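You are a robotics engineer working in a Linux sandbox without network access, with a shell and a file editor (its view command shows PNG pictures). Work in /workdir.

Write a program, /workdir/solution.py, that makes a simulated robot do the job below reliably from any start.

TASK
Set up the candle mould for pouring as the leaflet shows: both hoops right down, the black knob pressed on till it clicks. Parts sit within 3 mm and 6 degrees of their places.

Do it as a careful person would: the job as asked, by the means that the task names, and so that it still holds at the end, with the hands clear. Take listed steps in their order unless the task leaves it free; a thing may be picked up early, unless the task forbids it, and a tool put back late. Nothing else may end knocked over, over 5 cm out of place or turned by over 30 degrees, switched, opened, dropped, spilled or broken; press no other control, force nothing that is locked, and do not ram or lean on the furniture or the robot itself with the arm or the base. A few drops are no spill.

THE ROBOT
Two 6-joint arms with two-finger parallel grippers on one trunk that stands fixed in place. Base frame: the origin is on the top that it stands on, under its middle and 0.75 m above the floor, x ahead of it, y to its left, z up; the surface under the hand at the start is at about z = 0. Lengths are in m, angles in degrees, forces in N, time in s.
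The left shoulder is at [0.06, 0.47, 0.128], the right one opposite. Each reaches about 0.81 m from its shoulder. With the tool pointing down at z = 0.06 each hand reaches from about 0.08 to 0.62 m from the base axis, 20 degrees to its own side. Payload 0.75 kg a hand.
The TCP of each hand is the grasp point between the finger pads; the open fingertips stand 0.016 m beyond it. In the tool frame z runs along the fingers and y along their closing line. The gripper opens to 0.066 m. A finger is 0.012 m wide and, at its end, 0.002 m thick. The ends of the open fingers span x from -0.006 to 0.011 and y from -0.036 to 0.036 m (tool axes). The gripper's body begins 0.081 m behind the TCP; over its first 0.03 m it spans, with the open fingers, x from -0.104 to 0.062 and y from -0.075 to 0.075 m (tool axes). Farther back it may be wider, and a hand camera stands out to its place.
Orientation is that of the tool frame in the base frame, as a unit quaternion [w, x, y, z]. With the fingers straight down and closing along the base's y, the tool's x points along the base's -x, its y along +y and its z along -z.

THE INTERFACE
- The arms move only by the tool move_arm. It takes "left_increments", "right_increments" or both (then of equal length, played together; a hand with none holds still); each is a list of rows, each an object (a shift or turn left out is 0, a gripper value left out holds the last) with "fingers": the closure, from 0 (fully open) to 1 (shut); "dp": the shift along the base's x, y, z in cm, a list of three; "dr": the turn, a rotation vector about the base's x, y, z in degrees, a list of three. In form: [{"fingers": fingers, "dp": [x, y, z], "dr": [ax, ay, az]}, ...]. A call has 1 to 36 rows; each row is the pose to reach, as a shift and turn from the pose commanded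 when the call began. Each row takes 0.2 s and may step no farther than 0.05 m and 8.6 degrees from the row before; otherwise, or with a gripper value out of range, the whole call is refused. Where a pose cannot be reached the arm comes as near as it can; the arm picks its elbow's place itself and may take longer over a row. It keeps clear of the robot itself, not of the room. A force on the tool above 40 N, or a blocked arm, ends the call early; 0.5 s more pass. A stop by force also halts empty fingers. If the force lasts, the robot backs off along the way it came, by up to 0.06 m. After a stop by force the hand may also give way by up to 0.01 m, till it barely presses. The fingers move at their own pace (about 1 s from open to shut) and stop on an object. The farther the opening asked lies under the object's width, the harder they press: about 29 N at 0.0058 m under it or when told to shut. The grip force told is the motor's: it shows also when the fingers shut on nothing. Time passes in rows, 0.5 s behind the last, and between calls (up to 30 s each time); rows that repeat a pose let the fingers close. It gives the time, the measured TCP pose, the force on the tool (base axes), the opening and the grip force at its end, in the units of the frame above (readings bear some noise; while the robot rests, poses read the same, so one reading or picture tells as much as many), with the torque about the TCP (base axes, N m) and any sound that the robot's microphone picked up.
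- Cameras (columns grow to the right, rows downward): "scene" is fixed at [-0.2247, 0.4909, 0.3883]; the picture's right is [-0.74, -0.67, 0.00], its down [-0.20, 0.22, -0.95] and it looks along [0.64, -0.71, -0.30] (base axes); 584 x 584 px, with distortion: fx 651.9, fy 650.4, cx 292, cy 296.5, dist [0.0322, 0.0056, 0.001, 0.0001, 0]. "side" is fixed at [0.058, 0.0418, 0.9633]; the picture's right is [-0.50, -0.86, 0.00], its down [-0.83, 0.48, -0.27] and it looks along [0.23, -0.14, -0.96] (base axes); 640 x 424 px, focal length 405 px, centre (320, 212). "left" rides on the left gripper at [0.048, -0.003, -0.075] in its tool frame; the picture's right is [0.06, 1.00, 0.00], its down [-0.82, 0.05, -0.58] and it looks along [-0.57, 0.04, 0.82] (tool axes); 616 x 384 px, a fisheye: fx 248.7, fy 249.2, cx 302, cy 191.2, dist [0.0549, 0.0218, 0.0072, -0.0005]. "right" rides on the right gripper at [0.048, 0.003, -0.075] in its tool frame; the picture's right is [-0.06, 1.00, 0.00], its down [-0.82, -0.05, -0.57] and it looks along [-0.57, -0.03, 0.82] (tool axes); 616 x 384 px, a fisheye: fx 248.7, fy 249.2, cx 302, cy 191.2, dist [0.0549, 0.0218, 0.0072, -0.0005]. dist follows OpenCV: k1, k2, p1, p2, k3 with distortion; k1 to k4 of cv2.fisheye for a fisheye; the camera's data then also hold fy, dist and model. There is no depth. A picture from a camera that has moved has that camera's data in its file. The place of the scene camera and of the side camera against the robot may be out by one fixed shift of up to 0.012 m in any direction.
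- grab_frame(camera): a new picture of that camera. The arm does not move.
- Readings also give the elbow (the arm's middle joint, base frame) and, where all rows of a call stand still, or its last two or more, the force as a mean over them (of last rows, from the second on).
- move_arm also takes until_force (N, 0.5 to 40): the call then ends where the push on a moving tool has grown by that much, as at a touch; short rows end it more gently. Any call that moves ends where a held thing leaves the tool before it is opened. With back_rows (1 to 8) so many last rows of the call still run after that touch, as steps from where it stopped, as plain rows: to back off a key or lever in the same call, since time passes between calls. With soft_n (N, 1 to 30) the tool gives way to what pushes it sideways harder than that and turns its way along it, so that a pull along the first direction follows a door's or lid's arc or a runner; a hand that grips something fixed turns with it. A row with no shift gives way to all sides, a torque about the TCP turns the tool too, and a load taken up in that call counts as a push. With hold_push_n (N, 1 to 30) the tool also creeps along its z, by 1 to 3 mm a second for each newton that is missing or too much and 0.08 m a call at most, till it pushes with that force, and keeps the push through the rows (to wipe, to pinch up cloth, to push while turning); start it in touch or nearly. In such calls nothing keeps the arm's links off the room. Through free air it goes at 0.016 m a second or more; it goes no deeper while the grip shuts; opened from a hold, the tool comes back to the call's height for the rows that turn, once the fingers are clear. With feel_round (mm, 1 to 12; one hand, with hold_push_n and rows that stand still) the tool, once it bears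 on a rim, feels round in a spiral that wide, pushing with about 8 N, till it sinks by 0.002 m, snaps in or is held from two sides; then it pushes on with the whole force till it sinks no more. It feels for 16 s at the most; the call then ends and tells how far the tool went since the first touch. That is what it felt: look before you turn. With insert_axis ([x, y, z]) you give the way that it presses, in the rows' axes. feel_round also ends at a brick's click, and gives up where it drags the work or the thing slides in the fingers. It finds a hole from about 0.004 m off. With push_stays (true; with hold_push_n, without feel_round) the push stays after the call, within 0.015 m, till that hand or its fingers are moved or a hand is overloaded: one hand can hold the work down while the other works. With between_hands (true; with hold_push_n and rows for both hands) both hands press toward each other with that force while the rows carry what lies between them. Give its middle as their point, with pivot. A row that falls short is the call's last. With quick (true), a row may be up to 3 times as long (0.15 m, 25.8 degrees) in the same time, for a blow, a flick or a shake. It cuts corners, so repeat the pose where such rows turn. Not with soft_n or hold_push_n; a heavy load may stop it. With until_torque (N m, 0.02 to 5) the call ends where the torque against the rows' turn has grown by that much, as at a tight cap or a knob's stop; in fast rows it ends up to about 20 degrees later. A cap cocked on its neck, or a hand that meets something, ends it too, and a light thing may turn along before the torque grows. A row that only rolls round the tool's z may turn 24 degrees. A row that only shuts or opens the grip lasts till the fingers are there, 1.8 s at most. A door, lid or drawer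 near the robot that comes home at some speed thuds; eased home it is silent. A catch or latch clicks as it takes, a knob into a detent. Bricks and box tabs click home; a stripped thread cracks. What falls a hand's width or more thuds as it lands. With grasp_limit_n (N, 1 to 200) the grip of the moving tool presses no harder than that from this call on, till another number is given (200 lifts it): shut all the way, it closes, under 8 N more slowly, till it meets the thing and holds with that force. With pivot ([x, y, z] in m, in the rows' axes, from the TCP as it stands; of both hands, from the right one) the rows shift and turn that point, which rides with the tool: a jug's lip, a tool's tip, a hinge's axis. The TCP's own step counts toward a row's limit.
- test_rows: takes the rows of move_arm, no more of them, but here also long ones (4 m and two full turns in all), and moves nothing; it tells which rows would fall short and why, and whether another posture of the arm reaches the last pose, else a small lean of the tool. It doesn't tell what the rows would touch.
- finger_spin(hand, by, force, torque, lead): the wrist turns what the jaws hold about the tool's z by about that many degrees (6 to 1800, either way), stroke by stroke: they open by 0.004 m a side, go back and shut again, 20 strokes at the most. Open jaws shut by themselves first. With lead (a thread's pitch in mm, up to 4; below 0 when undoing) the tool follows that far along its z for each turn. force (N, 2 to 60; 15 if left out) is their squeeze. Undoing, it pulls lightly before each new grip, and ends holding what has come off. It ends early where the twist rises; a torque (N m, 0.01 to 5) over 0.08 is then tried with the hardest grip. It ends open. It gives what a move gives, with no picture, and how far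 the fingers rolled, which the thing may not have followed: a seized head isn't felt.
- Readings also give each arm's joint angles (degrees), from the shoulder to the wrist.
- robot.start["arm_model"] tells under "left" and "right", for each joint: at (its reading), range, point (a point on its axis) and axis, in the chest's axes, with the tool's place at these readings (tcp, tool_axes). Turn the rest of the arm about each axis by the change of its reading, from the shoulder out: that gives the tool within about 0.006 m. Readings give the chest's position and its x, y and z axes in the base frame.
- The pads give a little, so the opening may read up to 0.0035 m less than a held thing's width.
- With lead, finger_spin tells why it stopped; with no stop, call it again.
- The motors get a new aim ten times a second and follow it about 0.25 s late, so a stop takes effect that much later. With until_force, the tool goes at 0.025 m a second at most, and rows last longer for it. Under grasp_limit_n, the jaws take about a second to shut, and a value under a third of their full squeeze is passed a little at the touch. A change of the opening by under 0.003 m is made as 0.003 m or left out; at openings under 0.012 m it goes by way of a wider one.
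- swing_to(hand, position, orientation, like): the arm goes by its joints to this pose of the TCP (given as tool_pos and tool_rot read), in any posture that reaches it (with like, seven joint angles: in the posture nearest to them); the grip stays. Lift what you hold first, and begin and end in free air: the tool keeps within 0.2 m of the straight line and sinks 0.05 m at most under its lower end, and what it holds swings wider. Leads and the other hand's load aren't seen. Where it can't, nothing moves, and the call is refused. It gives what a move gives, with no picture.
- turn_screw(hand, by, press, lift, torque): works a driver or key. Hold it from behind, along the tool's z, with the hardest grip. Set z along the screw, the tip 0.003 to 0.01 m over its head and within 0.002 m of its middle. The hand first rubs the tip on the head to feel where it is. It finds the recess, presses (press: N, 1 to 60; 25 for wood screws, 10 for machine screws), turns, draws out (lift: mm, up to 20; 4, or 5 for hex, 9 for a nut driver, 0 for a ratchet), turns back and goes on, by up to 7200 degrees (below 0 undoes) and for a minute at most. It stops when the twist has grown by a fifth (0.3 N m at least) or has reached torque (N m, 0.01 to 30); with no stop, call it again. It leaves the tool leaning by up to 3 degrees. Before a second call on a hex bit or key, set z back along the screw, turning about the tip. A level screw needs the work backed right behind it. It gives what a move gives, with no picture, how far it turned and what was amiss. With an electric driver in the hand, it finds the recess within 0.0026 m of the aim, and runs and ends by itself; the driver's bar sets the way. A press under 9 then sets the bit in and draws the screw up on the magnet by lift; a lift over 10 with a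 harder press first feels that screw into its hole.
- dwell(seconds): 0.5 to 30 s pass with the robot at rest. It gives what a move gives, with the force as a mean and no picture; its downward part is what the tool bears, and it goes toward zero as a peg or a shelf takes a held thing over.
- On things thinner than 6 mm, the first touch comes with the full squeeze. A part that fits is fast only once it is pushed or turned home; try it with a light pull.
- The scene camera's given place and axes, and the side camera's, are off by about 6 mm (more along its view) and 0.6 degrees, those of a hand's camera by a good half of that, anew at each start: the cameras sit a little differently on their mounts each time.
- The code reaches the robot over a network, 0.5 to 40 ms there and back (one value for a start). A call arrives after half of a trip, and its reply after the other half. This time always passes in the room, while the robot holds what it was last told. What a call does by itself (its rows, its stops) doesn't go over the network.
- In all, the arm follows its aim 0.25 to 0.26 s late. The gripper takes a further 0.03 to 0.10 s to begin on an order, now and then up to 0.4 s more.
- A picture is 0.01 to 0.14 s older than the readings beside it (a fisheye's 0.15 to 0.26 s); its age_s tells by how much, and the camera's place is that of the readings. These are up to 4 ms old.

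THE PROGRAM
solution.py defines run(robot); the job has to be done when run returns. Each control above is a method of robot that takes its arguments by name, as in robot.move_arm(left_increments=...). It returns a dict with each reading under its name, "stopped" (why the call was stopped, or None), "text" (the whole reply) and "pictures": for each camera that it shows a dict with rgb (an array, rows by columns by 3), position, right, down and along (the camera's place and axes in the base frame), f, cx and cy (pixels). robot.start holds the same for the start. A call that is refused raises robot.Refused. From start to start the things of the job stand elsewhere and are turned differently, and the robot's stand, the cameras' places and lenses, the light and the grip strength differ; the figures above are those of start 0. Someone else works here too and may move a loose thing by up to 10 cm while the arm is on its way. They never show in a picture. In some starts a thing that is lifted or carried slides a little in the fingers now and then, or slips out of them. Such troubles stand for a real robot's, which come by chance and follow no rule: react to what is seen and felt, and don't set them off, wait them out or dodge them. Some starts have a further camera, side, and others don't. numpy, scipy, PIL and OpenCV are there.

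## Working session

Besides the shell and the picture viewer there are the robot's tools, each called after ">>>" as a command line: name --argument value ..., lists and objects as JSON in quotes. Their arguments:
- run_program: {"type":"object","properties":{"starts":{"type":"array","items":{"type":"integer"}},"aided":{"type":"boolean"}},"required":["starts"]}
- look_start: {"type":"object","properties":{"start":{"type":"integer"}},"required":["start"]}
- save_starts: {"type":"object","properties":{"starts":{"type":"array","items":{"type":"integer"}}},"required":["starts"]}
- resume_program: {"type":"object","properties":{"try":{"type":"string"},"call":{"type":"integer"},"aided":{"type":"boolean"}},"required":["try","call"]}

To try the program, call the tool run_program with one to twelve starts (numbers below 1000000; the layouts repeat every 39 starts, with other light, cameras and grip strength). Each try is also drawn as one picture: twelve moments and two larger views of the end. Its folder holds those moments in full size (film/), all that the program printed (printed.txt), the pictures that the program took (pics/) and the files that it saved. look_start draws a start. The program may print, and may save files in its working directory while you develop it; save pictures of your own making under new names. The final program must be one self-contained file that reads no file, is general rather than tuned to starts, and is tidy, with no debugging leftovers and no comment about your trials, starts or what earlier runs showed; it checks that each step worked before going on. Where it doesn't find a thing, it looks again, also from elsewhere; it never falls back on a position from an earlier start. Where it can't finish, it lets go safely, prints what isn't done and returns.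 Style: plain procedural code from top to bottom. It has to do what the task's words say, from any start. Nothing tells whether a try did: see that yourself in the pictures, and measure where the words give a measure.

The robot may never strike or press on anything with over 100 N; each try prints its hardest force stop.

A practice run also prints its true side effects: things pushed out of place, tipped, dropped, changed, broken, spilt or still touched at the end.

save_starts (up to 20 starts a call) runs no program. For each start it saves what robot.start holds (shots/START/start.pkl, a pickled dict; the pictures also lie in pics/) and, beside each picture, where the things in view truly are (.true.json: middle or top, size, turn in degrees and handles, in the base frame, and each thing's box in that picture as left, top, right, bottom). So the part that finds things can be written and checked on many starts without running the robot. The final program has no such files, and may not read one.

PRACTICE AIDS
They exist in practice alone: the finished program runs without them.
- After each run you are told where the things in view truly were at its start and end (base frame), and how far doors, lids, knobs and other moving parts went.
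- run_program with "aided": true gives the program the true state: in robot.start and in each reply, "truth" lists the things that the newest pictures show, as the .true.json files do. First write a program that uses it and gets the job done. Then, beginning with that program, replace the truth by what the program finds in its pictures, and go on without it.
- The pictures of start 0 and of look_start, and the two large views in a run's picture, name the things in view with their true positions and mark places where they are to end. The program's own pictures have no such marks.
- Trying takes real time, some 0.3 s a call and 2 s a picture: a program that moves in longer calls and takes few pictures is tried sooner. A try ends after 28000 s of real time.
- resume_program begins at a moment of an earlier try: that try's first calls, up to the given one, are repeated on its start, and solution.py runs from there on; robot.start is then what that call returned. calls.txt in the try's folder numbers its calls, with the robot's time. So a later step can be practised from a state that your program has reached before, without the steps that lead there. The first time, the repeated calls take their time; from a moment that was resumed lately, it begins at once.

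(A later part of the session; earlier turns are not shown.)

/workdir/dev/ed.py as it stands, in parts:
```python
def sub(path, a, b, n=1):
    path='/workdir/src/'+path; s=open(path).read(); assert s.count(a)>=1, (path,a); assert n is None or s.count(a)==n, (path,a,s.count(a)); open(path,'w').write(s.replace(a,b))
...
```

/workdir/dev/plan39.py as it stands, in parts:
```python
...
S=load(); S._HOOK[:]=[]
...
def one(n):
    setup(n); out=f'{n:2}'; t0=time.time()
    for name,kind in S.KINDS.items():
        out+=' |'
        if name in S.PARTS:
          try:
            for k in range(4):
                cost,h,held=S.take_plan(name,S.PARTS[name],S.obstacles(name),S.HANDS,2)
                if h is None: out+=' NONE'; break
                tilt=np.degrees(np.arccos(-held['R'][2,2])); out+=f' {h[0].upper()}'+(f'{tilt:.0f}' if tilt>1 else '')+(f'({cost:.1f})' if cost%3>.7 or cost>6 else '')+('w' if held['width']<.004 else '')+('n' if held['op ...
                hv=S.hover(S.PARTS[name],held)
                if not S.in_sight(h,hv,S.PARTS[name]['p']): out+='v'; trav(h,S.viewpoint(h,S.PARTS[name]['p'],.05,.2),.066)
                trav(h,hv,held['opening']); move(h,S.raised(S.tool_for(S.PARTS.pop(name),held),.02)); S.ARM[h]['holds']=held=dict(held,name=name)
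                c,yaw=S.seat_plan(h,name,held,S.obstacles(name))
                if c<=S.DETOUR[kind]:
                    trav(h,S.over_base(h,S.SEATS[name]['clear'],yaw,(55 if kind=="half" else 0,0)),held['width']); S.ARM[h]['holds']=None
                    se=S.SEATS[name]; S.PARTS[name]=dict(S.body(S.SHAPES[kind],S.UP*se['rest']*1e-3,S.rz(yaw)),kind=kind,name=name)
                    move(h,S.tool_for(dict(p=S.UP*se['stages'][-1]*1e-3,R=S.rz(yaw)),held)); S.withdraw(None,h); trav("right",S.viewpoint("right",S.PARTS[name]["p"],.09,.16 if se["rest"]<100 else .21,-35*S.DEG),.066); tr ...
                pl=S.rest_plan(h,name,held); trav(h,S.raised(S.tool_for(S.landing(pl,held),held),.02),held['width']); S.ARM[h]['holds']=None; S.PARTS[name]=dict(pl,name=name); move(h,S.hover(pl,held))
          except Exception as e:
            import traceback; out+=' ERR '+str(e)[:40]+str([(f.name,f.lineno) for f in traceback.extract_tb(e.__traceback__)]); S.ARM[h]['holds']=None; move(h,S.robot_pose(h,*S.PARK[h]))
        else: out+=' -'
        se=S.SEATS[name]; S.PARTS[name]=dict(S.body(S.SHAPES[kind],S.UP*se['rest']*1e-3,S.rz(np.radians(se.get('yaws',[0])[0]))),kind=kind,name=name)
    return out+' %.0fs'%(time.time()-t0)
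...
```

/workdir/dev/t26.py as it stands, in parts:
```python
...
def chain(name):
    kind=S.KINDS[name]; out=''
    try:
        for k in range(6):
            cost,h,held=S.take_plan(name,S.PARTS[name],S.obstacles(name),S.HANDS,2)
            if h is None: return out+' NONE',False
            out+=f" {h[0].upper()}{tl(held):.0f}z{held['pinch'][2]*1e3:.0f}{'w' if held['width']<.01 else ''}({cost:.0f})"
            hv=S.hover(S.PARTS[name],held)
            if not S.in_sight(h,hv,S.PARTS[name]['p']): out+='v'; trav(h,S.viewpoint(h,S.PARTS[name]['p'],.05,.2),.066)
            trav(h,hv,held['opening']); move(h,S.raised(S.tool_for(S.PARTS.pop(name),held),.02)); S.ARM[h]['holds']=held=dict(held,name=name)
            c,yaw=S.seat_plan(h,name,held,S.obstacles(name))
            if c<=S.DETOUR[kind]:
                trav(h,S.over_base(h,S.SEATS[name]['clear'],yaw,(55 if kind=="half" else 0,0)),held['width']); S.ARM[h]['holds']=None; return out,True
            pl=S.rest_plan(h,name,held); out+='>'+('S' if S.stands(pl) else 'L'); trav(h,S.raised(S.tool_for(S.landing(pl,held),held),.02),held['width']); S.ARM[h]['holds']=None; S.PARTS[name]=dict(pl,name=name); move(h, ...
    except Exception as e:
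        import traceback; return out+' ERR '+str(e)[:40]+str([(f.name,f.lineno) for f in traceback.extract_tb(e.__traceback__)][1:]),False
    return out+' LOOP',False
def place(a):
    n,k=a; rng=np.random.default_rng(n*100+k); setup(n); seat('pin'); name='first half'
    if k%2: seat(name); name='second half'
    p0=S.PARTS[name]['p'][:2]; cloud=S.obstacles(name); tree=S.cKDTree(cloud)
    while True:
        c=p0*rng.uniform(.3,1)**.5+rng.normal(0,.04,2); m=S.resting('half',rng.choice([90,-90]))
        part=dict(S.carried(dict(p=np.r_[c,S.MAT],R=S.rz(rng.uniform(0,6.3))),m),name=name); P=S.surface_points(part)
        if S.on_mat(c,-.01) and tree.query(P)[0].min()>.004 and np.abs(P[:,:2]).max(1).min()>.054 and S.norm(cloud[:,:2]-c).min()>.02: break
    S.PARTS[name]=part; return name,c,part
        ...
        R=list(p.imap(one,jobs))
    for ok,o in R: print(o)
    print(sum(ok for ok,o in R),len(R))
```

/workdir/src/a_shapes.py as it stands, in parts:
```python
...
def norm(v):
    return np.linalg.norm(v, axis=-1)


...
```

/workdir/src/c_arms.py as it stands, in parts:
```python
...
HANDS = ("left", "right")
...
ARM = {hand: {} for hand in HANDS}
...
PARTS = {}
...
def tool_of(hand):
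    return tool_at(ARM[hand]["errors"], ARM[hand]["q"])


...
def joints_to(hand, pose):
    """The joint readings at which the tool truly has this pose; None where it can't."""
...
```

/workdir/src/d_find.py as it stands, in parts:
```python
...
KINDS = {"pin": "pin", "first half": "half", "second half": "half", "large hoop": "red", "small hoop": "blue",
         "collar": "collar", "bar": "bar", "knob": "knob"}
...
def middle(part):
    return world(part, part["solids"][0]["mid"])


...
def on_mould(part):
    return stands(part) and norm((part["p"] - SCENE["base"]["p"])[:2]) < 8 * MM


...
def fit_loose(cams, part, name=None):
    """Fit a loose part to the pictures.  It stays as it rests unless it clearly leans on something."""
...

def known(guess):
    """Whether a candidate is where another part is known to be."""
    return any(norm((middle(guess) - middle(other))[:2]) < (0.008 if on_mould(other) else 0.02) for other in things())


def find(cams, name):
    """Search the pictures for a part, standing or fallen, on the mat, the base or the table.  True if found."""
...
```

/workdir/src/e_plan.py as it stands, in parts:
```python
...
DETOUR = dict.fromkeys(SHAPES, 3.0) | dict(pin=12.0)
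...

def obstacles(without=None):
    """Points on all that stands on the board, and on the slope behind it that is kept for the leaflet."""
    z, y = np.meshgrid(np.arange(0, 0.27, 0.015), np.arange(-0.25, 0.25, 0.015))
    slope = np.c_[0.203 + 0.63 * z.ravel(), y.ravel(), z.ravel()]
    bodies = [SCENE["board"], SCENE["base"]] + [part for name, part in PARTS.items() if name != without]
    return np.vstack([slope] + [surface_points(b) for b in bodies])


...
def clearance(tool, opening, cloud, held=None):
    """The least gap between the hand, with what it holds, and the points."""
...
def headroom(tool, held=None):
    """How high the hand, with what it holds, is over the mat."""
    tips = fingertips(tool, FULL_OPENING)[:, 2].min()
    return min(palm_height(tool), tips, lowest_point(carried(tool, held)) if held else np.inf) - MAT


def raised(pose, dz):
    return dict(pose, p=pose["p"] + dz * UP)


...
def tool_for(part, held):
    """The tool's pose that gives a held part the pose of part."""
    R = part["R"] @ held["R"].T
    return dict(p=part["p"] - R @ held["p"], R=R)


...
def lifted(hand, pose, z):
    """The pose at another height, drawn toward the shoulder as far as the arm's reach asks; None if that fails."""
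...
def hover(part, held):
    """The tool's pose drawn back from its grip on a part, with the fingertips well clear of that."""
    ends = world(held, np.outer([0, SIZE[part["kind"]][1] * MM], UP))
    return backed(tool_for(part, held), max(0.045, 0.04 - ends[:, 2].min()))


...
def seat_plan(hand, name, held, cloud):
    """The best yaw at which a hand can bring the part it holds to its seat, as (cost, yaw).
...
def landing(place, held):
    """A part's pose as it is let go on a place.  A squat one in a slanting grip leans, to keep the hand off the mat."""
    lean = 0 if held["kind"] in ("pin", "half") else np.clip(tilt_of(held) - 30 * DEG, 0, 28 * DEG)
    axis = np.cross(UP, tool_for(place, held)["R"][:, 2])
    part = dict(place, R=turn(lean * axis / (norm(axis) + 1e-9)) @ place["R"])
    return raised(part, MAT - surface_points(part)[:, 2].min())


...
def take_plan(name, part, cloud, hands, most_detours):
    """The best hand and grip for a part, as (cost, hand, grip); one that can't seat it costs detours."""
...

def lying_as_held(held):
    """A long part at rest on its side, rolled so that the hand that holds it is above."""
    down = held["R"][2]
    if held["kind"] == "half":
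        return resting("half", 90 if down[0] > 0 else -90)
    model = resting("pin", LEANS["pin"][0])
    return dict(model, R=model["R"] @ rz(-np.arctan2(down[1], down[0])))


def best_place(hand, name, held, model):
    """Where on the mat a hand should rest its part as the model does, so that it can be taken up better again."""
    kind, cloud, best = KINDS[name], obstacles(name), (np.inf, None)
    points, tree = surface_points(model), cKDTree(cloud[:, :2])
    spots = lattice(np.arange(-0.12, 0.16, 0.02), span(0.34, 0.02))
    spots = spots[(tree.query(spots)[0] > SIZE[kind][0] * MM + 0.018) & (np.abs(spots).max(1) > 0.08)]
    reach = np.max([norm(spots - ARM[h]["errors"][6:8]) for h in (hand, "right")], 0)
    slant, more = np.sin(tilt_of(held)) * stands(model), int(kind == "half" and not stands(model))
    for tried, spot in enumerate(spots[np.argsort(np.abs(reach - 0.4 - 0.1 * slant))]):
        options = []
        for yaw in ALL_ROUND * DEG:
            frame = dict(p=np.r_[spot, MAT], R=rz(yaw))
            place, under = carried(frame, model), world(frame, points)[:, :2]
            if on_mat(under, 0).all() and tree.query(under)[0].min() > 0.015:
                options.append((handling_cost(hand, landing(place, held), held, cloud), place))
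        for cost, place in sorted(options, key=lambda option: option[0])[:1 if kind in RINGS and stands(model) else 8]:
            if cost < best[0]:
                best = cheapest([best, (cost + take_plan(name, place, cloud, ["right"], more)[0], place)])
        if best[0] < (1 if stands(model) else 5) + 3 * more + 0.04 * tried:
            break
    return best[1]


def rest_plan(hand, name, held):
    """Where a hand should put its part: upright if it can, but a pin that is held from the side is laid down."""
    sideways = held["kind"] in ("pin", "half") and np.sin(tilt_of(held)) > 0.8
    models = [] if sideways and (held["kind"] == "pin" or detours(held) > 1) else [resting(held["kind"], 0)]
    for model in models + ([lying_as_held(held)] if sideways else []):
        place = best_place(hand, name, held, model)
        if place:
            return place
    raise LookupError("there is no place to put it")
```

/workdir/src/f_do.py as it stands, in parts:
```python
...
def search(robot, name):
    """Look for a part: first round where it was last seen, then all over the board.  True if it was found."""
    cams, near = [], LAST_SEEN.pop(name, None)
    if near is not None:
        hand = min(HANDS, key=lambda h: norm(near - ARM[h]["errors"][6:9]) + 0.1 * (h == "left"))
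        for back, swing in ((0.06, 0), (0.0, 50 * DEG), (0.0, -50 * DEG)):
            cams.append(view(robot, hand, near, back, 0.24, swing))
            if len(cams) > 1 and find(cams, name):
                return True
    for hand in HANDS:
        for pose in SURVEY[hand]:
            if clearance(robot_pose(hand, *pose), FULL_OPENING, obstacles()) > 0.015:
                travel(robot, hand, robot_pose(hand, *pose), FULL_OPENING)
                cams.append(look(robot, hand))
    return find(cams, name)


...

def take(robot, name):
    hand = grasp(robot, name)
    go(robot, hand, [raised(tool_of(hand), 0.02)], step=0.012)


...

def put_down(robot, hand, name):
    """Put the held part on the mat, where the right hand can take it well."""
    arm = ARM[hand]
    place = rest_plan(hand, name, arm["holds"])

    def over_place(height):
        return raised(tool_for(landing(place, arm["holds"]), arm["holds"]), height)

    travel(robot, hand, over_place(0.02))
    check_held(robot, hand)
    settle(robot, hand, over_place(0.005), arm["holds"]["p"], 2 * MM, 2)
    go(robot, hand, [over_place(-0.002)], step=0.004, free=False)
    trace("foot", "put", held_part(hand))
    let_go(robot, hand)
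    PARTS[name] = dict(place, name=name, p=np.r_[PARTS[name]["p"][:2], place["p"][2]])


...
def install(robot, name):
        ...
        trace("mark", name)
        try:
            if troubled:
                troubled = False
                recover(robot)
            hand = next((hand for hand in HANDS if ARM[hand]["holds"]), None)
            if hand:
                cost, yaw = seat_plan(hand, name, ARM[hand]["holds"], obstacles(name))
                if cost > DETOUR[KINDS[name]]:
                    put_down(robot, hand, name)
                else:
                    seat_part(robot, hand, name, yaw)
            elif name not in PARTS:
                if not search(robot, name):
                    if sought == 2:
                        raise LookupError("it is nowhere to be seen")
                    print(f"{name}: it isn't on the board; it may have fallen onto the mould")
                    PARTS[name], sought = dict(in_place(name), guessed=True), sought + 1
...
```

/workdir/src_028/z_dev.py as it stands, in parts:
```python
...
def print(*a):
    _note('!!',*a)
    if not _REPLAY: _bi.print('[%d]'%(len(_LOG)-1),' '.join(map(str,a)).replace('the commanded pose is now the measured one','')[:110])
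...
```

>>> run_program --starts '[176,157,163,164,166,182,183,184,185,186,187,188]'

```text
start 176: the program ran to its end; ended at 355 s after 140 calls; force stops 0; side effects: none; picture: runs/029_start176/film.png
truly, at the start (base frame, m): wick pin middle [0.489, -0.216, 0.087], turned -119.0 degrees; mould half middle [0.227, 0.075, 0.059], turned -90.0 degrees; mould half middle [0.304, -0.01, 0.059], turned 122.0 degrees; large hoop middle [0.274, -0.241, 0.017], turned -117.0 degrees; small hoop middle [0.254, -0.374, 0.017], turned -36.0 degrees; pouring collar middle [0.487, -0.34, 0.023], turned -72.0 degrees; centring bar middle [0.437, -0.413, 0.016], turned -13.0 degrees; wick knob middle [0.361, 0.167, 0.02], turned -130.0 degrees; tea towel middle [0.421, 0.5, 0.003], its own corners [[0.536, 0.667, 0.001], [0.531, 0.665, 0.003], [0.532, 0.659, 0.004], [0.532, 0.654, 0.006]], 26% lying open; mould base middle [0.365, -0.115, 0.022], turned -90.0 degrees; mould kit board middle [0.385, -0.115, 0.011], turned -90.0 degrees
truly, at the end (base frame, m): wick pin middle [0.365, -0.114, 0.093], turned -104.0 degrees; mould half middle [0.366, -0.127, 0.075], turned -89.0 degrees; mould half middle [0.364, -0.103, 0.075], turned 91.0 degrees; large hoop middle [0.274, -0.241, 0.017], turned -117.0 degrees; small hoop middle [0.254, -0.374, 0.017], turned -36.0 degrees; pouring collar middle [0.487, -0.34, 0.023], turned -72.0 degrees; centring bar middle [0.437, -0.413, 0.016], turned -13.0 degrees; wick knob middle [0.361, 0.167, 0.02], turned -130.0 degrees; tea towel middle [0.421, 0.5, 0.003], its own corners [[0.536, 0.667, 0.001], [0.531, 0.665, 0.003], [0.532, 0.659, 0.004], [0.532, 0.654, 0.006]], 26% lying open
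[54] first half: dropped by the harness
[96] second half: dropped by the harness
[140] Not done: large hoop, small hoop, collar, bar, knob

start 157: the program ran to its end; ended at 392 s after 155 calls; force stops 0; side effects: none; picture: runs/029_start157/film.png
truly, at the start (base frame, m): wick pin middle [0.43, -0.009, 0.087], turned -45.0 degrees; mould half middle [0.286, 0.07, 0.059], turned -8.0 degrees; mould half middle [0.196, -0.203, 0.059], turned 141.0 degrees; large hoop middle [0.198, -0.299, 0.017], turned -140.0 degrees; small hoop middle [0.176, -0.39, 0.017], turned -95.0 degrees; pouring collar middle [0.436, -0.23, 0.023], turned -32.0 degrees; centring bar middle [0.436, -0.467, 0.016], turned -50.0 degrees; wick knob middle [0.407, 0.062, 0.02], turned -43.0 degrees; tea towel middle [0.372, 0.4, 0.003], its own corners [[0.486, 0.567, 0.001], [0.481, 0.565, 0.003], [0.482, 0.558, 0.004], [0.482, 0.554, 0.006]], 26% lying open; mould base middle [0.315, -0.215, 0.022], turned -90.0 degrees; mould kit board middle [0.335, -0.215, 0.011], turned -90.0 degrees; mould leaflet middle [0.62, -0.215, 0.133], turned -90.0 degrees; thumb nut middle [0.465, -0.39, 0.667], turned -90.0 degrees; thumb nut middle [0.465, -0.335, 0.667], turned -90.0 degrees; thumb nut middle [0.465, -0.445, 0.667], turned -90.0 degrees; ball finial middle [0.41, -0.26, 0.672], turned -90.0 degrees
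truly, at the end (base frame, m): wick pin middle [0.315, -0.215, 0.093], turned -60.0 degrees; mould half middle [0.315, -0.203, 0.075], turned 90.0 degrees; mould half middle [0.315, -0.227, 0.075], turned -90.0 degrees; large hoop middle [0.198, -0.299, 0.017], turned -140.0 degrees; small hoop middle [0.176, -0.39, 0.017], turned -95.0 degrees; pouring collar middle [0.436, -0.23, 0.023], turned -32.0 degrees; centring bar middle [0.436, -0.467, 0.016], turned -50.0 degrees; wick knob middle [0.407, 0.062, 0.02], turned -43.0 degrees; tea towel middle [0.372, 0.4, 0.003], its own corners [[0.486, 0.567, 0.001], [0.481, 0.565, 0.003], [0.482, 0.558, 0.004], [0.482, 0.554, 0.006]], 26% lying open; mould base middle [0.315, -0.215, 0.022], turned -90.0 degrees; mould kit board middle [0.335, -0.215, 0.011], turned -90.0 degrees; thumb nut middle [0.465, -0.5, 0.667], turned -90.0 degrees
[61] first half: dropped by the harness
[118] second half: dropped by the harness
[155] Not done: large hoop, small hoop, collar, bar, knob

start 163: the program ran to its end; ended at 328 s after 98 calls; force stops 0; side effects: none; picture: runs/029_start163/film.png
truly, at the start (base frame, m): wick pin middle [0.487, 0.064, 0.087], turned 136.0 degrees; mould half middle [0.257, -0.131, 0.059], turned 175.0 degrees; mould half middle [0.224, 0.03, 0.059], turned 82.0 degrees; large hoop middle [0.303, -0.223, 0.017], turned 61.0 degrees; small hoop middle [0.243, -0.35, 0.017], turned -18.0 degrees; pouring collar middle [0.468, -0.222, 0.023], turned 100.0 degrees; centring bar middle [0.47, -0.398, 0.016], turned 124.0 degrees; wick knob middle [0.485, 0.149, 0.02], turned -12.0 degrees; tea towel middle [0.421, 0.5, 0.003], its own corners [[0.536, 0.667, 0.001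], [0.531, 0.665, 0.003], [0.532, 0.659, 0.004], [0.532, 0.654, 0.006]], 26% lying open; mould base middle [0.365, -0.115, 0.022], turned -90.0 degrees; mould kit board middle [0.385, -0.115, 0.011], turned -90.0 degrees
truly, at the end (base frame, m): wick pin middle [0.365, -0.115, 0.093], turned 30.0 degrees; mould half middle [0.257, -0.132, 0.059], turned 168.0 degrees; mould half middle [0.275, -0.09, 0.028], turned -53.0 degrees; large hoop middle [0.303, -0.223, 0.017], turned 61.0 degrees; small hoop middle [0.243, -0.35, 0.017], turned -18.0 degrees; pouring collar middle [0.468, -0.222, 0.023], turned 100.0 degrees; centring bar middle [0.47, -0.398, 0.016], turned 124.0 degrees; wick knob middle [0.485, 0.149, 0.02], turned -12.0 degrees; tea towel middle [0.421, 0.5, 0.003], its own corners [[0.536, 0.667, 0.001], [0.531, 0.665, 0.003], [0.532, 0.659, 0.004], [0.532, 0.654, 0.006]], 26% lying open
[52] first half: dropped by the harness
[57] first half: neither hand can get at it
[61] first half: neither hand can get at it
[65] first half: neither hand can get at it
[69] first half: neither hand can get at it
[73] first half: neither hand can get at it
[77] first half: neither hand can get at it
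[81] first half: neither hand can get at it
[85] first half: neither hand can get at it
[89] first half: neither hand can get at it
[93] first half: neither hand can get at it
[97] first half: neither hand can get at it
[98] Not done: first half, second half, large hoop, small hoop, collar, bar, knob

start 164: the program ran to its end; ended at 325 s after 136 calls; force stops 0; side effects: none; picture: runs/029_start164/film.png
truly, at the start (base frame, m): wick pin middle [0.498, 0.078, 0.087], turned 35.0 degrees; mould half middle [0.268, -0.091, 0.059], turned -31.0 degrees; mould half middle [0.343, 0.145, 0.059], turned -169.0 degrees; large hoop middle [0.239, -0.226, 0.017], turned -177.0 degrees; small hoop middle [0.223, -0.322, 0.017], turned -83.0 degrees; pouring collar middle [0.508, -0.055, 0.023], turned -27.0 degrees; centring bar middle [0.507, -0.375, 0.016], turned -115.0 degrees; wick knob middle [0.416, 0.209, 0.02], turned 41.0 degrees; mould base middle [0.365, -0.115, 0.022], turned -90.0 degrees; mould kit board middle [0.385, -0.115, 0.011], turned -90.0 degrees; mould leaflet middle [0.67, -0.115, 0.133], turned -90.0 degrees
truly, at the end (base frame, m): wick pin middle [0.365, -0.115, 0.093], turned 139.0 degrees; mould half middle [0.366, -0.127, 0.075], turned -90.0 degrees; mould half middle [0.365, -0.104, 0.075], turned 90.0 degrees; large hoop middle [0.239, -0.226, 0.017], turned -177.0 degrees; small hoop middle [0.223, -0.322, 0.017], turned -83.0 degrees; pouring collar middle [0.508, -0.055, 0.023], turned -27.0 degrees; centring bar middle [0.507, -0.375, 0.016], turned -115.0 degrees; wick knob middle [0.416, 0.209, 0.02], turned 41.0 degrees; tea towel middle [0.421, 0.5, 0.003], its own corners [[0.536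, 0.667, 0.001], [0.531, 0.665, 0.003], [0.532, 0.659, 0.004], [0.532, 0.654, 0.006]], 26% lying open
[60] first half: dropped by the harness
[103] second half: dropped by the harness
[136] Not done: large hoop, small hoop, collar, bar, knob

start 166: the program ran to its end; ended at 411 s after 196 calls; force stops 0; side effects: none; picture: runs/029_start166/film.png
truly, at the start (base frame, m): wick pin middle [0.36, 0.107, 0.087], turned 40.0 degrees; mould half middle [0.267, 0.096, 0.059], turned 179.0 degrees; mould half middle [0.26, -0.17, 0.059], turned -138.0 degrees; large hoop middle [0.247, -0.251, 0.017], turned -62.0 degrees; small hoop middle [0.319, -0.396, 0.017], turned -42.0 degrees; pouring collar middle [0.504, -0.294, 0.023], turned -173.0 degrees; centring bar middle [0.487, -0.407, 0.016], turned -19.0 degrees; wick knob middle [0.429, 0.167, 0.02], turned 11.0 degrees; tea towel middle [0.422, 0.5, 0.003], its own corners [[0.536, 0.667, 0.001], [0.531, 0.665, 0.003], [0.532, 0.658, 0.004], [0.532, 0.654, 0.006]], 26% lying open; mould base middle [0.365, -0.115, 0.022], turned -90.0 degrees; mould kit board middle [0.385, -0.115, 0.011], turned -90.0 degrees; ball finial middle [0.46, -0.16, 0.672], turned -90.0 degrees
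truly, at the end (base frame, m): wick pin middle [0.365, -0.115, 0.093], turned 32.0 degrees; mould half middle [0.365, -0.103, 0.075], turned 90.0 degrees; mould half middle [0.365, -0.127, 0.075], turned -90.0 degrees; large hoop middle [0.247, -0.251, 0.017], turned -62.0 degrees; small hoop middle [0.319, -0.396, 0.017], turned -42.0 degrees; pouring collar middle [0.504, -0.294, 0.023], turned -173.0 degrees; centring bar middle [0.487, -0.407, 0.016], turned -19.0 degrees; wick knob middle [0.429, 0.167, 0.02], turned 11.0 degrees; tea towel middle [0.422, 0.5, 0.003], its own corners [[0.536, 0.667, 0.001], [0.531, 0.665, 0.003], [0.532, 0.658, 0.004], [0.532, 0.654, 0.006]], 26% lying open
[122] first half: dropped by the harness
[163] second half: dropped by the harness
[196] Not done: large hoop, small hoop, collar, bar, knob

start 182: the program ran to its end; ended at 386 s after 152 calls; force stops 0; side effects: none; picture: runs/029_start182/film.png
truly, at the start (base frame, m): wick pin middle [0.516, 0.001, 0.087], turned -110.0 degrees; mould half middle [0.276, -0.022, 0.059], turned 122.0 degrees; mould half middle [0.271, 0.037, 0.059], turned -154.0 degrees; large hoop middle [0.225, -0.25, 0.017], turned 162.0 degrees; small hoop middle [0.235, -0.34, 0.017], turned 88.0 degrees; pouring collar middle [0.463, -0.26, 0.023], turned 66.0 degrees; centring bar middle [0.458, -0.358, 0.016], turned -40.0 degrees; wick knob middle [0.444, 0.189, 0.02], turned 150.0 degrees; tea towel middle [0.421, 0.5, 0.003], its own corners [[0.536, 0.667, 0.001], [0.531, 0.665, 0.003], [0.532, 0.659, 0.004], [0.532, 0.654, 0.006]], 26% lying open; mould base middle [0.365, -0.115, 0.022], turned -90.0 degrees; mould kit board middle [0.385, -0.115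, 0.011], turned -90.0 degrees; mould leaflet middle [0.668, -0.148, 0.133], turned -90.0 degrees
truly, at the end (base frame, m): wick pin middle [0.365, -0.115, 0.093], turned -115.0 degrees; mould half middle [0.365, -0.127, 0.075], turned -89.0 degrees; mould half middle [0.365, -0.104, 0.075], turned 90.0 degrees; large hoop middle [0.225, -0.25, 0.017], turned 162.0 degrees; small hoop middle [0.235, -0.34, 0.017], turned 88.0 degrees; pouring collar middle [0.463, -0.26, 0.023], turned 66.0 degrees; centring bar middle [0.458, -0.358, 0.016], turned -40.0 degrees; wick knob middle [0.444, 0.189, 0.02], turned 150.0 degrees; tea towel middle [0.421, 0.5, 0.003], its own corners [[0.536, 0.667, 0.001], [0.531, 0.665, 0.003], [0.532, 0.659, 0.004], [0.532, 0.654, 0.006]], 26% lying open
[62] first half: dropped by the harness
[117] second half: dropped by the harness
[152] Not done: large hoop, small hoop, collar, bar, knob

start 183: the program ran to its end; ended at 376 s after 153 calls; force stops 0; side effects: none; picture: runs/029_start183/film.png
truly, at the start (base frame, m): wick pin middle [0.522, -0.185, 0.087], turned -170.0 degrees; mould half middle [0.272, -0.021, 0.059], turned -126.0 degrees; mould half middle [0.307, 0.054, 0.059], turned -76.0 degrees; large hoop middle [0.257, -0.201, 0.017], turned -30.0 degrees; small hoop middle [0.238, -0.366, 0.017], turned -143.0 degrees; pouring collar middle [0.485, -0.062, 0.023], turned -151.0 degrees; centring bar middle [0.363, -0.423, 0.016], turned 119.0 degrees; wick knob middle [0.479, 0.134, 0.02], turned -63.0 degrees; tea towel middle [0.421, 0.5, 0.003], its own corners [[0.536, 0.667, 0.001], [0.531, 0.665, 0.003], [0.532, 0.659, 0.004], [0.532, 0.654, 0.006]], 26% lying open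; mould base middle [0.365, -0.115, 0.022], turned -90.0 degrees; mould kit board middle [0.385, -0.115, 0.011], turned -90.0 degrees
truly, at the end (base frame, m): wick pin middle [0.365, -0.115, 0.093], turned -154.0 degrees; mould half middle [0.365, -0.127, 0.075], turned -90.0 degrees; mould half middle [0.365, -0.104, 0.075], turned 90.0 degrees; large hoop middle [0.241, -0.215, 0.017], turned -34.0 degrees; small hoop middle [0.238, -0.366, 0.017], turned -143.0 degrees; pouring collar middle [0.485, -0.062, 0.023], turned -151.0 degrees; centring bar middle [0.363, -0.423, 0.016], turned 119.0 degrees; wick knob middle [0.479, 0.134, 0.02], turned -63.0 degrees; tea towel middle [0.421, 0.5, 0.003], its own corners [[0.536, 0.667, 0.001], [0.531, 0.665, 0.003], [0.532, 0.659, 0.004], [0.532, 0.654, 0.006]], 26% lying open
[57] first half: dropped by the harness
[116] second half: dropped by the harness
[153] Not done: large hoop, small hoop, collar, bar, knob

start 184: the program ran to its end; ended at 319 s after 132 calls; force stops 0; side effects: none; picture: runs/029_start184/film.png
truly, at the start (base frame, m): wick pin middle [0.528, -0.137, 0.087], turned 25.0 degrees; mould half middle [0.32, 0.175, 0.059], turned 136.0 degrees; mould half middle [0.215, 0.063, 0.059], turned -27.0 degrees; large hoop middle [0.248, -0.279, 0.017], turned 86.0 degrees; small hoop middle [0.273, -0.416, 0.017], turned -180.0 degrees; pouring collar middle [0.41, -0.229, 0.023], turned -54.0 degrees; centring bar middle [0.466, -0.415, 0.016], turned -150.0 degrees; wick knob middle [0.387, 0.11, 0.02], turned 32.0 degrees; tea towel middle [0.422, 0.5, 0.003], its own corners [[0.536, 0.667, 0.001], [0.531, 0.665, 0.003], [0.532, 0.658, 0.004], [0.532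, 0.654, 0.006]], 26% lying open; mould base middle [0.365, -0.115, 0.022], turned -90.0 degrees; mould kit board middle [0.385, -0.115, 0.011], turned -90.0 degrees
truly, at the end (base frame, m): wick pin middle [0.365, -0.115, 0.093], turned 35.0 degrees; mould half middle [0.365, -0.103, 0.075], turned 90.0 degrees; mould half middle [0.365, -0.127, 0.075], turned -90.0 degrees; large hoop middle [0.248, -0.279, 0.017], turned 86.0 degrees; small hoop middle [0.273, -0.416, 0.017], turned -179.0 degrees; pouring collar middle [0.41, -0.229, 0.023], turned -54.0 degrees; centring bar middle [0.466, -0.415, 0.016], turned -150.0 degrees; wick knob middle [0.387, 0.11, 0.02], turned 32.0 degrees; tea towel middle [0.422, 0.5, 0.003], its own corners [[0.536, 0.667, 0.001], [0.531, 0.665, 0.003], [0.532, 0.658, 0.004], [0.532, 0.654, 0.006]], 26% lying open
[59] first half: dropped by the harness
[100] second half: dropped by the harness
[132] Not done: large hoop, small hoop, collar, bar, knob

start 185: the program ran to its end; ended at 316 s after 131 calls; force stops 0; side effects: none; picture: runs/029_start185/film.png
truly, at the start (base frame, m): wick pin middle [0.525, -0.093, 0.087], turned 57.0 degrees; mould half middle [0.229, -0.214, 0.059], turned -55.0 degrees; mould half middle [0.344, 0.185, 0.059], turned -48.0 degrees; large hoop middle [0.32, -0.266, 0.017], turned 11.0 degrees; small hoop middle [0.247, -0.348, 0.017], turned -146.0 degrees; pouring collar middle [0.527, 0.013, 0.023], turned 98.0 degrees; centring bar middle [0.447, -0.381, 0.016], turned 155.0 degrees; wick knob middle [0.488, 0.173, 0.02], turned -178.0 degrees; mould base middle [0.365, -0.115, 0.022], turned -90.0 degrees; mould kit board middle [0.385, -0.115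, 0.011], turned -90.0 degrees; mould leaflet middle [0.67, -0.115, 0.133], turned -90.0 degrees
truly, at the end (base frame, m): wick pin middle [0.365, -0.115, 0.093], turned 59.0 degrees; mould half middle [0.365, -0.128, 0.075], turned -90.0 degrees; mould half middle [0.365, -0.103, 0.075], turned 90.0 degrees; large hoop middle [0.32, -0.266, 0.017], turned 11.0 degrees; small hoop middle [0.247, -0.348, 0.017], turned -146.0 degrees; pouring collar middle [0.527, 0.013, 0.023], turned 98.0 degrees; centring bar middle [0.447, -0.381, 0.016], turned 155.0 degrees; wick knob middle [0.488, 0.173, 0.02], turned -178.0 degrees; tea towel middle [0.422, 0.5, 0.003], its own corners [[0.536, 0.667, 0.001], [0.531, 0.665, 0.003], [0.532, 0.658, 0.004], [0.532, 0.654, 0.006]], 26% lying open
[55] first half: dropped by the harness
[96] second half: dropped by the harness
[131] Not done: large hoop, small hoop, collar, bar, knob

start 186: the program ran to its end; ended at 334 s after 131 calls; force stops 0; side effects: none; picture: runs/029_start186/film.png
truly, at the start (base frame, m): wick pin middle [0.362, 0.022, 0.087], turned -10.0 degrees; mould half middle [0.291, 0.063, 0.059], turned -54.0 degrees; mould half middle [0.225, 0.103, 0.059], turned -5.0 degrees; large hoop middle [0.272, -0.294, 0.017], turned 140.0 degrees; small hoop middle [0.277, -0.418, 0.017], turned -111.0 degrees; pouring collar middle [0.503, -0.226, 0.023], turned -124.0 degrees; centring bar middle [0.453, -0.425, 0.016], turned 53.0 degrees; wick knob middle [0.36, 0.133, 0.02], turned 144.0 degrees; mould base middle [0.365, -0.115, 0.022], turned -90.0 degrees; mould kit board middle [0.385, -0.115, 0.011], turned -90.0 degrees; mould leaflet middle [0.67, -0.115,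 0.133], turned -90.0 degrees
truly, at the end (base frame, m): wick pin middle [0.365, -0.115, 0.093], turned -11.0 degrees; mould half middle [0.365, -0.127, 0.075], turned -90.0 degrees; mould half middle [0.365, -0.104, 0.075], turned 90.0 degrees; large hoop middle [0.272, -0.294, 0.017], turned 140.0 degrees; small hoop middle [0.277, -0.418, 0.017], turned -111.0 degrees; pouring collar middle [0.503, -0.226, 0.023], turned -124.0 degrees; centring bar middle [0.453, -0.425, 0.016], turned 53.0 degrees; wick knob middle [0.36, 0.133, 0.02], turned 144.0 degrees; tea towel middle [0.421, 0.5, 0.003], its own corners [[0.536, 0.667, 0.001], [0.531, 0.665, 0.003], [0.532, 0.659, 0.004], [0.532, 0.654, 0.006]], 26% lying open
[56] first half: dropped by the harness
[96] second half: dropped by the harness
[131] Not done: large hoop, small hoop, collar, bar, knob

start 187: the program ran to its end; ended at 446 s after 156 calls; force stops 0; side effects: none; picture: runs/029_start187/film.png
truly, at the start (base frame, m): wick pin middle [0.291, 0.023, 0.087], turned 87.0 degrees; mould half middle [0.189, -0.029, 0.059], turned 111.0 degrees; mould half middle [0.2, -0.131, 0.059], turned -81.0 degrees; large hoop middle [0.181, -0.218, 0.017], turned 76.0 degrees; small hoop middle [0.191, -0.366, 0.017], turned 157.0 degrees; pouring collar middle [0.44, -0.147, 0.023], turned -110.0 degrees; centring bar middle [0.353, -0.443, 0.016], turned 93.0 degrees; wick knob middle [0.319, 0.144, 0.02], turned 29.0 degrees; tea towel middle [0.372, 0.45, 0.003], its own corners [[0.486, 0.617, 0.001], [0.481, 0.615, 0.003], [0.482, 0.609, 0.004], [0.482, 0.604, 0.006]], 26% lying open; mould base middle [0.315, -0.165, 0.022], turned -90.0 degrees; mould kit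 board middle [0.335, -0.165, 0.011], turned -90.0 degrees; mould leaflet middle [0.62, -0.165, 0.133], turned -90.0 degrees
truly, at the end (base frame, m): wick pin middle [0.315, -0.164, 0.093], turned 72.0 degrees; mould half middle [0.315, -0.176, 0.075], turned -90.0 degrees; mould half middle [0.316, -0.153, 0.075], turned 90.0 degrees; large hoop middle [0.173, -0.222, 0.017], turned 78.0 degrees; small hoop middle [0.191, -0.366, 0.017], turned 157.0 degrees; pouring collar middle [0.44, -0.147, 0.023], turned -110.0 degrees; centring bar middle [0.353, -0.443, 0.016], turned 93.0 degrees; wick knob middle [0.319, 0.144, 0.02], turned 29.0 degrees; tea towel middle [0.372, 0.45, 0.003], its own corners [[0.486, 0.617, 0.001], [0.481, 0.615, 0.003], [0.482, 0.609, 0.004], [0.482, 0.604, 0.006]], 26% lying open; mould base middle [0.315, -0.165, 0.022], turned -90.0 degrees; mould kit board middle [0.335, -0.165, 0.011], turned -90.0 degrees
[53] first half: dropped by the harness
[108] second half: dropped by the harness
[156] Not done: large hoop, small hoop, collar, bar, knob

start 188: the program ran to its end; ended at 426 s after 157 calls; force stops 0; side effects: none; picture: runs/029_start188/film.png
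truly, at the start (base frame, m): wick pin middle [0.459, -0.108, 0.02], turned 29.0 degrees; mould half middle [0.235, -0.066, 0.059], turned 27.0 degrees; mould half middle [0.335, 0.204, 0.059], turned -103.0 degrees; large hoop middle [0.234, -0.18, 0.017], turned 104.0 degrees; small hoop middle [0.258, -0.266, 0.017], turned 33.0 degrees; pouring collar middle [0.44, -0.228, 0.023], turned -114.0 degrees; centring bar middle [0.46, -0.373, 0.016], turned -39.0 degrees; wick knob middle [0.484, 0.139, 0.02], turned 156.0 degrees; mould base middle [0.365, -0.115, 0.022], turned -90.0 degrees; mould kit board middle [0.385, -0.115, 0.011], turned -90.0 degrees; mould leaflet middle [0.67, -0.115, 0.133], turned -90.0 degrees; thumb nut middle [0.515, -0.235, 0.667], turned -90.0 degrees
truly, at the end (base frame, m): wick pin middle [0.365, -0.115, 0.093], turned 159.0 degrees; mould half middle [0.364, -0.127, 0.075], turned -90.0 degrees; mould half middle [0.365, -0.104, 0.075], turned 90.0 degrees; large hoop middle [0.234, -0.18, 0.017], turned 104.0 degrees; small hoop middle [0.258, -0.266, 0.017], turned 33.0 degrees; pouring collar middle [0.44, -0.228, 0.023], turned -114.0 degrees; centring bar middle [0.46, -0.373, 0.016], turned -38.0 degrees; wick knob middle [0.484, 0.139, 0.02], turned 156.0 degrees; tea towel middle [0.422, 0.5, 0.003], its own corners [[0.536, 0.667, 0.001], [0.531, 0.665, 0.003], [0.532, 0.658, 0.004], [0.532, 0.654, 0.006]], 26% lying open
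[62] first half: dropped by the harness
[122] second half: dropped by the harness
[157] Not done: large hoop, small hoop, collar, bar, knob
```

```bash
cd /workdir; grep -h "DROP\|take .* half" runs/029_start*/notes.txt | grep -v "tilt 0" | cut -c1-130 | head -50; python3 - <<'E'
import sys; sys.path.insert(0,'dev')
from ed import sub, fn
sub('e_plan.py','def obstacles(without=None):','def obstacles(*without):')
sub('e_plan.py','if name != without]\n    return np.vstack([slope]','if name not in without]\n    return np.vstack([slope]')
sub('e_plan.py','''def best_place(hand, name, held, model):
    """Where on the mat a hand should rest its part as the model does, so that it can be taken up better again."""
    kind, cloud, best = KINDS[name], obstacles(name), (np.inf, None)
''','''def best_place(hand, held, model, due):
    """Where to rest a held part as the model does: good to take it up again, and away from the part that is due."""
    name, kind, cloud, best = held["name"], held["kind"], obstacles(), (np.inf, None)
''')
sub('e_plan.py','''    reach = np.max([norm(spots''','''    if due in PARTS:
        spots = spots[norm(spots - middle(PARTS[due])[:2]) > 0.14]
    reach = np.max([norm(spots''')
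sub('e_plan.py','def rest_plan(hand, name, held):','def rest_plan(hand, held, due):')
sub('e_plan.py','best_place(hand, name, held, model)\n','best_place(hand, held, model, due)\n')
sub('e_plan.py','''def lying_as_held(held):''','''def can_take(name, cloud):
    return take_plan(name, PARTS[name], cloud, HANDS, 2)[0] < np.inf


def first_to_take(name):
    """The part itself, or a loose neighbour that has to be moved before a hand can get at it."""
    if not can_take(name, obstacles(name)):
        for other in neighbours(name):
            if can_take(name, obstacles(name, other)) and can_take(other, obstacles(other)):
                return other
    return name


def lying_as_held(held):''')
sub('d_find.py','''def known(guess):''','''def neighbours(name):
    """The loose parts near a part, nearest first."""
    gaps = {other: norm(middle(part) - middle(PARTS[name])) for other, part in PARTS.items() if not on_mould(part)}
    return [other for other in sorted(gaps, key=gaps.get) if other != name and gaps[other] < 0.14]


def known(guess):''')
s=open('src/d_find.py').read().rstrip('\n')+'''


def find_again(cams, name):
    """Search for a lost part.  Whatever moved it may have moved its neighbours too, so these are checked as well."""
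    if not find(cams, name):
        return False
    for other in neighbours(name):
        was, PARTS[other] = PARTS[other], fit_loose(cams, PARTS[other], other)
        if PARTS[other]["fit"] < 0.28 and not find(cams, other):
            PARTS[other] = was
    return True


'''
open('src/d_find.py','w').write(s)
sub('f_do.py','len(cams) > 1 and find(cams, name)','len(cams) > 1 and find_again(cams, name)')
sub('f_do.py','    return find(cams, name)\n','    return find_again(cams, name)\n')
sub('f_do.py','''def put_down(robot, hand, name):
    """Put the held part on the mat, where the right hand can take it well."""
    arm = ARM[hand]
    place = rest_plan(hand, name, arm["holds"])
''','''def put_down(robot, hand, due):
    """Put the held part on the mat, where the right hand can take it well."""
    arm = ARM[hand]
    name, place = arm["holds"]["name"], rest_plan(hand, arm["holds"], due)
''')
sub('f_do.py','''                if cost > DETOUR[KINDS[name]]:
''','''                if name in PARTS or cost > DETOUR[KINDS[name]]:
''')
sub('f_do.py','take(robot, name)\n            elif judge','take(robot, first_to_take(name))\n            elif judge')
E
sed -n '/^def install/,$p' src/f_do.py
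```

```text
  DROP first half [-0.056 -0.023  0.072] 19 42
  take first half 5.57 right tilt 55 open 60 pinch (2.0 0.0 50.0) (-94.7 -26.6 31.9)
  DROP second half [-0.101  0.238  0.031] 6 8
  DROP first half [-0.129  0.006  0.151] 24 51
  take first half inf None None (-139.9 30.7 31.1)
  take first half inf None None (-140.8 30.6 30.8)
  take first half inf None None (-141.1 30.0 31.1)
  take first half inf None None (-150.0 31.0 29.4)
  take first half inf None None (-141.0 29.7 31.0)
  take first half inf None None (-140.7 30.2 30.3)
  take first half inf None None (-140.6 30.3 29.9)
  take first half inf None None (-141.1 30.3 31.3)
  take first half inf None None (-140.6 30.0 30.6)
  take first half inf None None (-42.2 24.2 45.4)
  take first half inf None None (-140.8 30.7 30.2)
  DROP first half [-0.095 -0.052  0.069] 8 18
  DROP second half [-0.101  0.143  0.033] 23 29
  DROP first half [-0.057 -0.053  0.051] 9 19
  DROP second half [-0.114  0.137  0.029] 21 26
  DROP first half [-0.131  0.167  0.03 ] 8 18
  DROP second half [-0.015  0.066  0.047] 9 12
  take second half 7.12 right tilt 65 open 60 pinch (2.0 0.0 50.0) (-36.0 81.2 31.9)
  DROP first half [-0.09  -0.014  0.068] 21 46
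  take first half 6.35 right tilt 65 open 60 pinch (2.0 0.0 50.0) (-123.9 -14.3 34.3)
  DROP second half [-0.01   0.068  0.048] 28 34
  DROP first half [-0.081 -0.015  0.07 ] 9 19
  take first half 7.42 right tilt 55 open 57 pinch (2.0 0.0 74.0) (-97.2 -49.7 31.6)
  DROP second half [-0.111  0.131  0.029] 15 19
  DROP first half [-0.133  0.047  0.065] 12 26
  DROP second half [-0.105  0.149  0.032] 12 15
  DROP first half [-0.108 -0.082  0.052] 5 12
  DROP second half [-0.108  0.149  0.032] 14 17
  DROP first half [-0.1    0.158  0.029] 5 12
  DROP second half [-0.124  0.133  0.028] 9 11
  DROP first half [-0.128  0.016  0.148] 28 60
  take first half 8.72 right tilt 55 open 57 pinch (2.0 0.0 74.0) (-94.5 -10.9 31.6)
  DROP second half [-0.014  0.053  0.048] 40 49
  take second half 10.75 left tilt 55 open 60 pinch (2.0 0.0 35.0) (-17.7 82.1 32.1)
  DROP first half [-0.11  -0.05   0.069] 15 32
  take first half 6.67 right tilt 65 open 60 pinch (2.0 0.0 50.0) (-74.2 -30.7 32.0)
  DROP second half [-0.109  0.153  0.033] 26 32
def install(robot, name):
    """Get one part into its place, whatever state it is in.  True once it is seen there, or felt there thrice."""
    felt, sought, troubled = 0, 0, False
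    for _ in range(24):
        trace("mark", name)
        try:
            if troubled:
                troubled = False
                recover(robot)
            hand = next((hand for hand in HANDS if ARM[hand]["holds"]), None)
            if hand:
                cost, yaw = seat_plan(hand, name, ARM[hand]["holds"], obstacles(name))
                if name in PARTS or cost > DETOUR[KINDS[name]]:
                    put_down(robot, hand, name)
                else:
                    seat_part(robot, hand, name, yaw)
            elif name not in PARTS:
                if not search(robot, name):
                    if sought == 2:
                        raise LookupError("it is nowhere to be seen")
                    print(f"{name}: it isn't on the board; it may have fallen onto the mould")
                    PARTS[name], sought = dict(in_place(name), guessed=True), sought + 1
            elif not on_mould(PARTS[name]):
                take(robot, first_to_take(name))
            elif judge(robot, name) or felt == 3:
                return True
            else:
                felt += ease_down(robot, name)
        except RuntimeError as trouble:
            print(f"{name}: {trouble}")
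            troubled = True
    return False
```

```bash
cd /workdir; python3 - <<'E'
import sys; sys.path.insert(0,'dev')
from ed import sub, fn
sub('f_do.py','''                cost, yaw = seat_plan(hand, name, ARM[hand]["holds"], obstacles(name))
                if name in PARTS or cost > DETOUR[KINDS[name]]:
''','''                held = ARM[hand]["holds"]
                cost, yaw = seat_plan(hand, held["name"], held, obstacles())
                if held["name"] != name or cost > DETOUR[held["kind"]]:
''')
s=open('dev/t26.py').read()
s=s.replace("""            cost,h,held=S.take_plan(name,S.PARTS[name]""","""            name=S.first_to_take(due); kind=S.KINDS[name]; out+='' if name==due else ' ['+name+']'
            cost,h,held=S.take_plan(name,S.PARTS[name]""").replace("kind=S.KINDS[name]; out=''","due=name; out=''").replace("if c<=S.DETOUR[kind]:","if name==due and c<=S.DETOUR[kind]:").replace("S.rest_plan(h,name,held)","S.rest_plan(h,held,due)")
s=s.replace("tree.query(P)[0].min()>.004 and np.abs(P[:,:2]).max(1).min()>.054","GAP[0]<tree.query(P)[0].min()<GAP[1] and np.abs(P[:,:2]).max(1).min()>.052")
s=s.replace("def place(a):","GAP=(.0015,.005)\ndef place(a):").replace("for ok,o in R: print(o)","for ok,o in R:\n        if not ok or '[' in o[25:].split('ax')[-1][14:]: print(o)")
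open('dev/t26.py','w').write(s)
s=open('dev/plan39.py').read().replace("S.rest_plan(h,name,held)","S.rest_plan(h,held,name)"); open('dev/plan39.py','w').write(s)
E
./build.sh; cd dev; time python3 t26.py
```

```text
(4, 1) [-87.  54.] ax [-0.1 -1. ] n NONE 1s
(13, 0) [-106.   31.] ax [0.7 0.7] U R-65z50(6)>S ERR the right hand finds no clear way[('trav', 25), ('route', 1309)] 3s
(25, 1) [-85. -18.] ax [0.2 1. ] n NONE 1s
73 76
real	4m4.475s
user	8m1.268s
sys	0m0.365s
```

```bash
cd /workdir/dev; cat > /tmp/a.py <<'E'
import sys; sys.path.insert(0,'/workdir/dev')
from t26 import *
name,c,part=place((13,0)); print(chain(name))
h='right'; t=S.tool_of(h); cl=S.obstacles()
print(t['p'],t['R'][:,2],np.degrees(S.ARM[h]['q']),S.PARTS[name]['p'],S.clearance(t,.066,cl),S.headroom(t), S.ARM[h]['errors'][6:9])
for z in np.arange(t['p'][2],.33,.025):
    l=S.lifted(h,t,z); print(round(z,3),l and (l['p'],np.degrees(S.joints_to(h,l)),S.clearance(l,.066,cl)))
cost,h,held=S.take_plan(name,S.PARTS[name],S.obstacles(name),S.HANDS,2); g=S.hover(S.PARTS[name],held); print(g['p'],np.degrees(S.joints_to(h,g)))
E
python3 /tmp/a.py
```

```text
(" R-65z50(6)>S ERR the right hand finds no clear way[('trav', 25), ('route', 1309)]", False)Traceback (most recent call last):
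  File "/tmp/a.py", line 5, in <module>
    print(t['p'],t['R'][:,2],np.degrees(S.ARM[h]['q']),S.PARTS[name]['p'],S.clearance(t,.066,cl),S.headroom(t), S.ARM[h]['errors'][6:9])
                                                       ~~~~~~~^^^^^^
KeyError: 'first half'
```

```bash
cd /workdir/dev; cat > /tmp/a.py <<'E'
import sys; sys.path.insert(0,'/workdir/dev')
from t26 import *
name,c,part=place((13,0)); print(chain(name))
h='right'; t=S.tool_of(h); cl=S.obstacles(); held=S.ARM[h]['holds']
pl=S.rest_plan(h,held,name); g=S.raised(S.tool_for(S.landing(pl,held),held),.02)
for t in (t,g):
  print(t['p'],t['R'][:,2],np.degrees(S.joints_to(h,t)),S.clearance(t,.046,cl,held),S.headroom(t,held), S.ARM[h]['errors'][6:9])
  for z in np.arange(t['p'][2],.33,.025):
    l=S.lifted(h,t,z); print(round(z,3),l and (l['p'],np.degrees(S.joints_to(h,l)).round(),round(S.clearance(l,.046,cl,held),3)))
E
python3 /tmp/a.py
```

```text
(" R-65z50(6)>S ERR the right hand finds no clear way[('trav', 25), ('route', 1309)]", False)
[-0.1   0.04  0.06] [-0.31 -0.29 -0.91] [59.26 38.98 67.79  6.86 97.29 15.7 ] 0.004041691275063578 0.01993568733516702 [-0.3  -0.35  0.13]
0.056 (array([-0.1 ,  0.04,  0.06]), array([59., 39., 68.,  7., 97., 16.]), np.float64(0.004))
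0.081 (array([-0.1 ,  0.04,  0.08]), array([ 59.,  38.,  65.,   7., 101.,  16.]), np.float64(0.005))
0.106 (array([-0.1 ,  0.04,  0.11]), array([ 59.,  36.,  63.,   7., 105.,  17.]), np.float64(0.006))
0.131 (array([-0.1 ,  0.04,  0.13]), array([ 59.,  36.,  59.,   7., 109.,  17.]), np.float64(0.01))
0.156 (array([-0.1 ,  0.04,  0.16]), array([ 59.,  35.,  55.,   7., 114.,  18.]), np.float64(0.027))
0.181 (array([-0.1 ,  0.04,  0.18]), array([ 59.,  36.,  50.,   8., 119.,  19.]), np.float64(0.035))
0.206 (array([-0.11,  0.02,  0.21]), array([ 59.,  33.,  50.,   8., 121.,  19.]), np.float64(0.035))
0.231 (array([-0.12,  0.  ,  0.23]), array([ 59.,  26.,  56.,   8., 122.,  19.]), np.float64(0.035))
0.256 (array([-0.14, -0.03,  0.26]), array([ 59.,  17.,  65.,   8., 122.,  18.]), np.float64(0.035))
0.281 (array([-0.17, -0.09,  0.28]), array([ 58.,   4.,  79.,   7., 121.,  18.]), np.float64(0.035))
0.306 None
[ 0.16 -0.3   0.09] [-0.23  0.88 -0.42] [ -13.58   45.31   69.39   54.62  102.55 -125.18] 0.035 0.020000000000000004 [-0.3  -0.35  0.13]
0.087 (array([ 0.16, -0.3 ,  0.09]), array([ -14.,   45.,   69.,   55.,  103., -125.]), np.float64(0.035))
0.112 (array([ 0.16, -0.3 ,  0.11]), array([ -14.,   43.,   68.,   55.,  104., -122.]), np.float64(0.035))
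0.137 (array([ 0.16, -0.3 ,  0.14]), array([ -14.,   41.,   67.,   56.,  106., -120.]), np.float64(0.035))
0.162 (array([ 0.16, -0.3 ,  0.16]), array([ -14.,   40.,   65.,   57.,  108., -116.]), np.float64(0.035))
0.187 (array([ 0.16, -0.3 ,  0.19]), array([ -14.,   38.,   62.,   58.,  110., -113.]), np.float64(0.035))
0.212 (array([ 0.16, -0.3 ,  0.21]), array([ -14.,   37.,   59.,   60.,  113., -109.]), np.float64(0.035))
0.237 (array([ 0.16, -0.3 ,  0.24]), array([ -14.,   37.,   55.,   61.,  115., -105.]), np.float64(0.035))
0.262 (array([ 0.16, -0.3 ,  0.26]), array([ -14.,   37.,   50.,   63.,  117., -100.]), np.float64(0.035))
0.287 (array([ 0.16, -0.3 ,  0.29]), array([-14.,  38.,  44.,  66., 119., -95.]), np.float64(0.035))
0.312 (array([ 0.16, -0.3 ,  0.31]), array([-14.,  40.,  36.,  69., 122., -88.]), np.float64(0.035))
```

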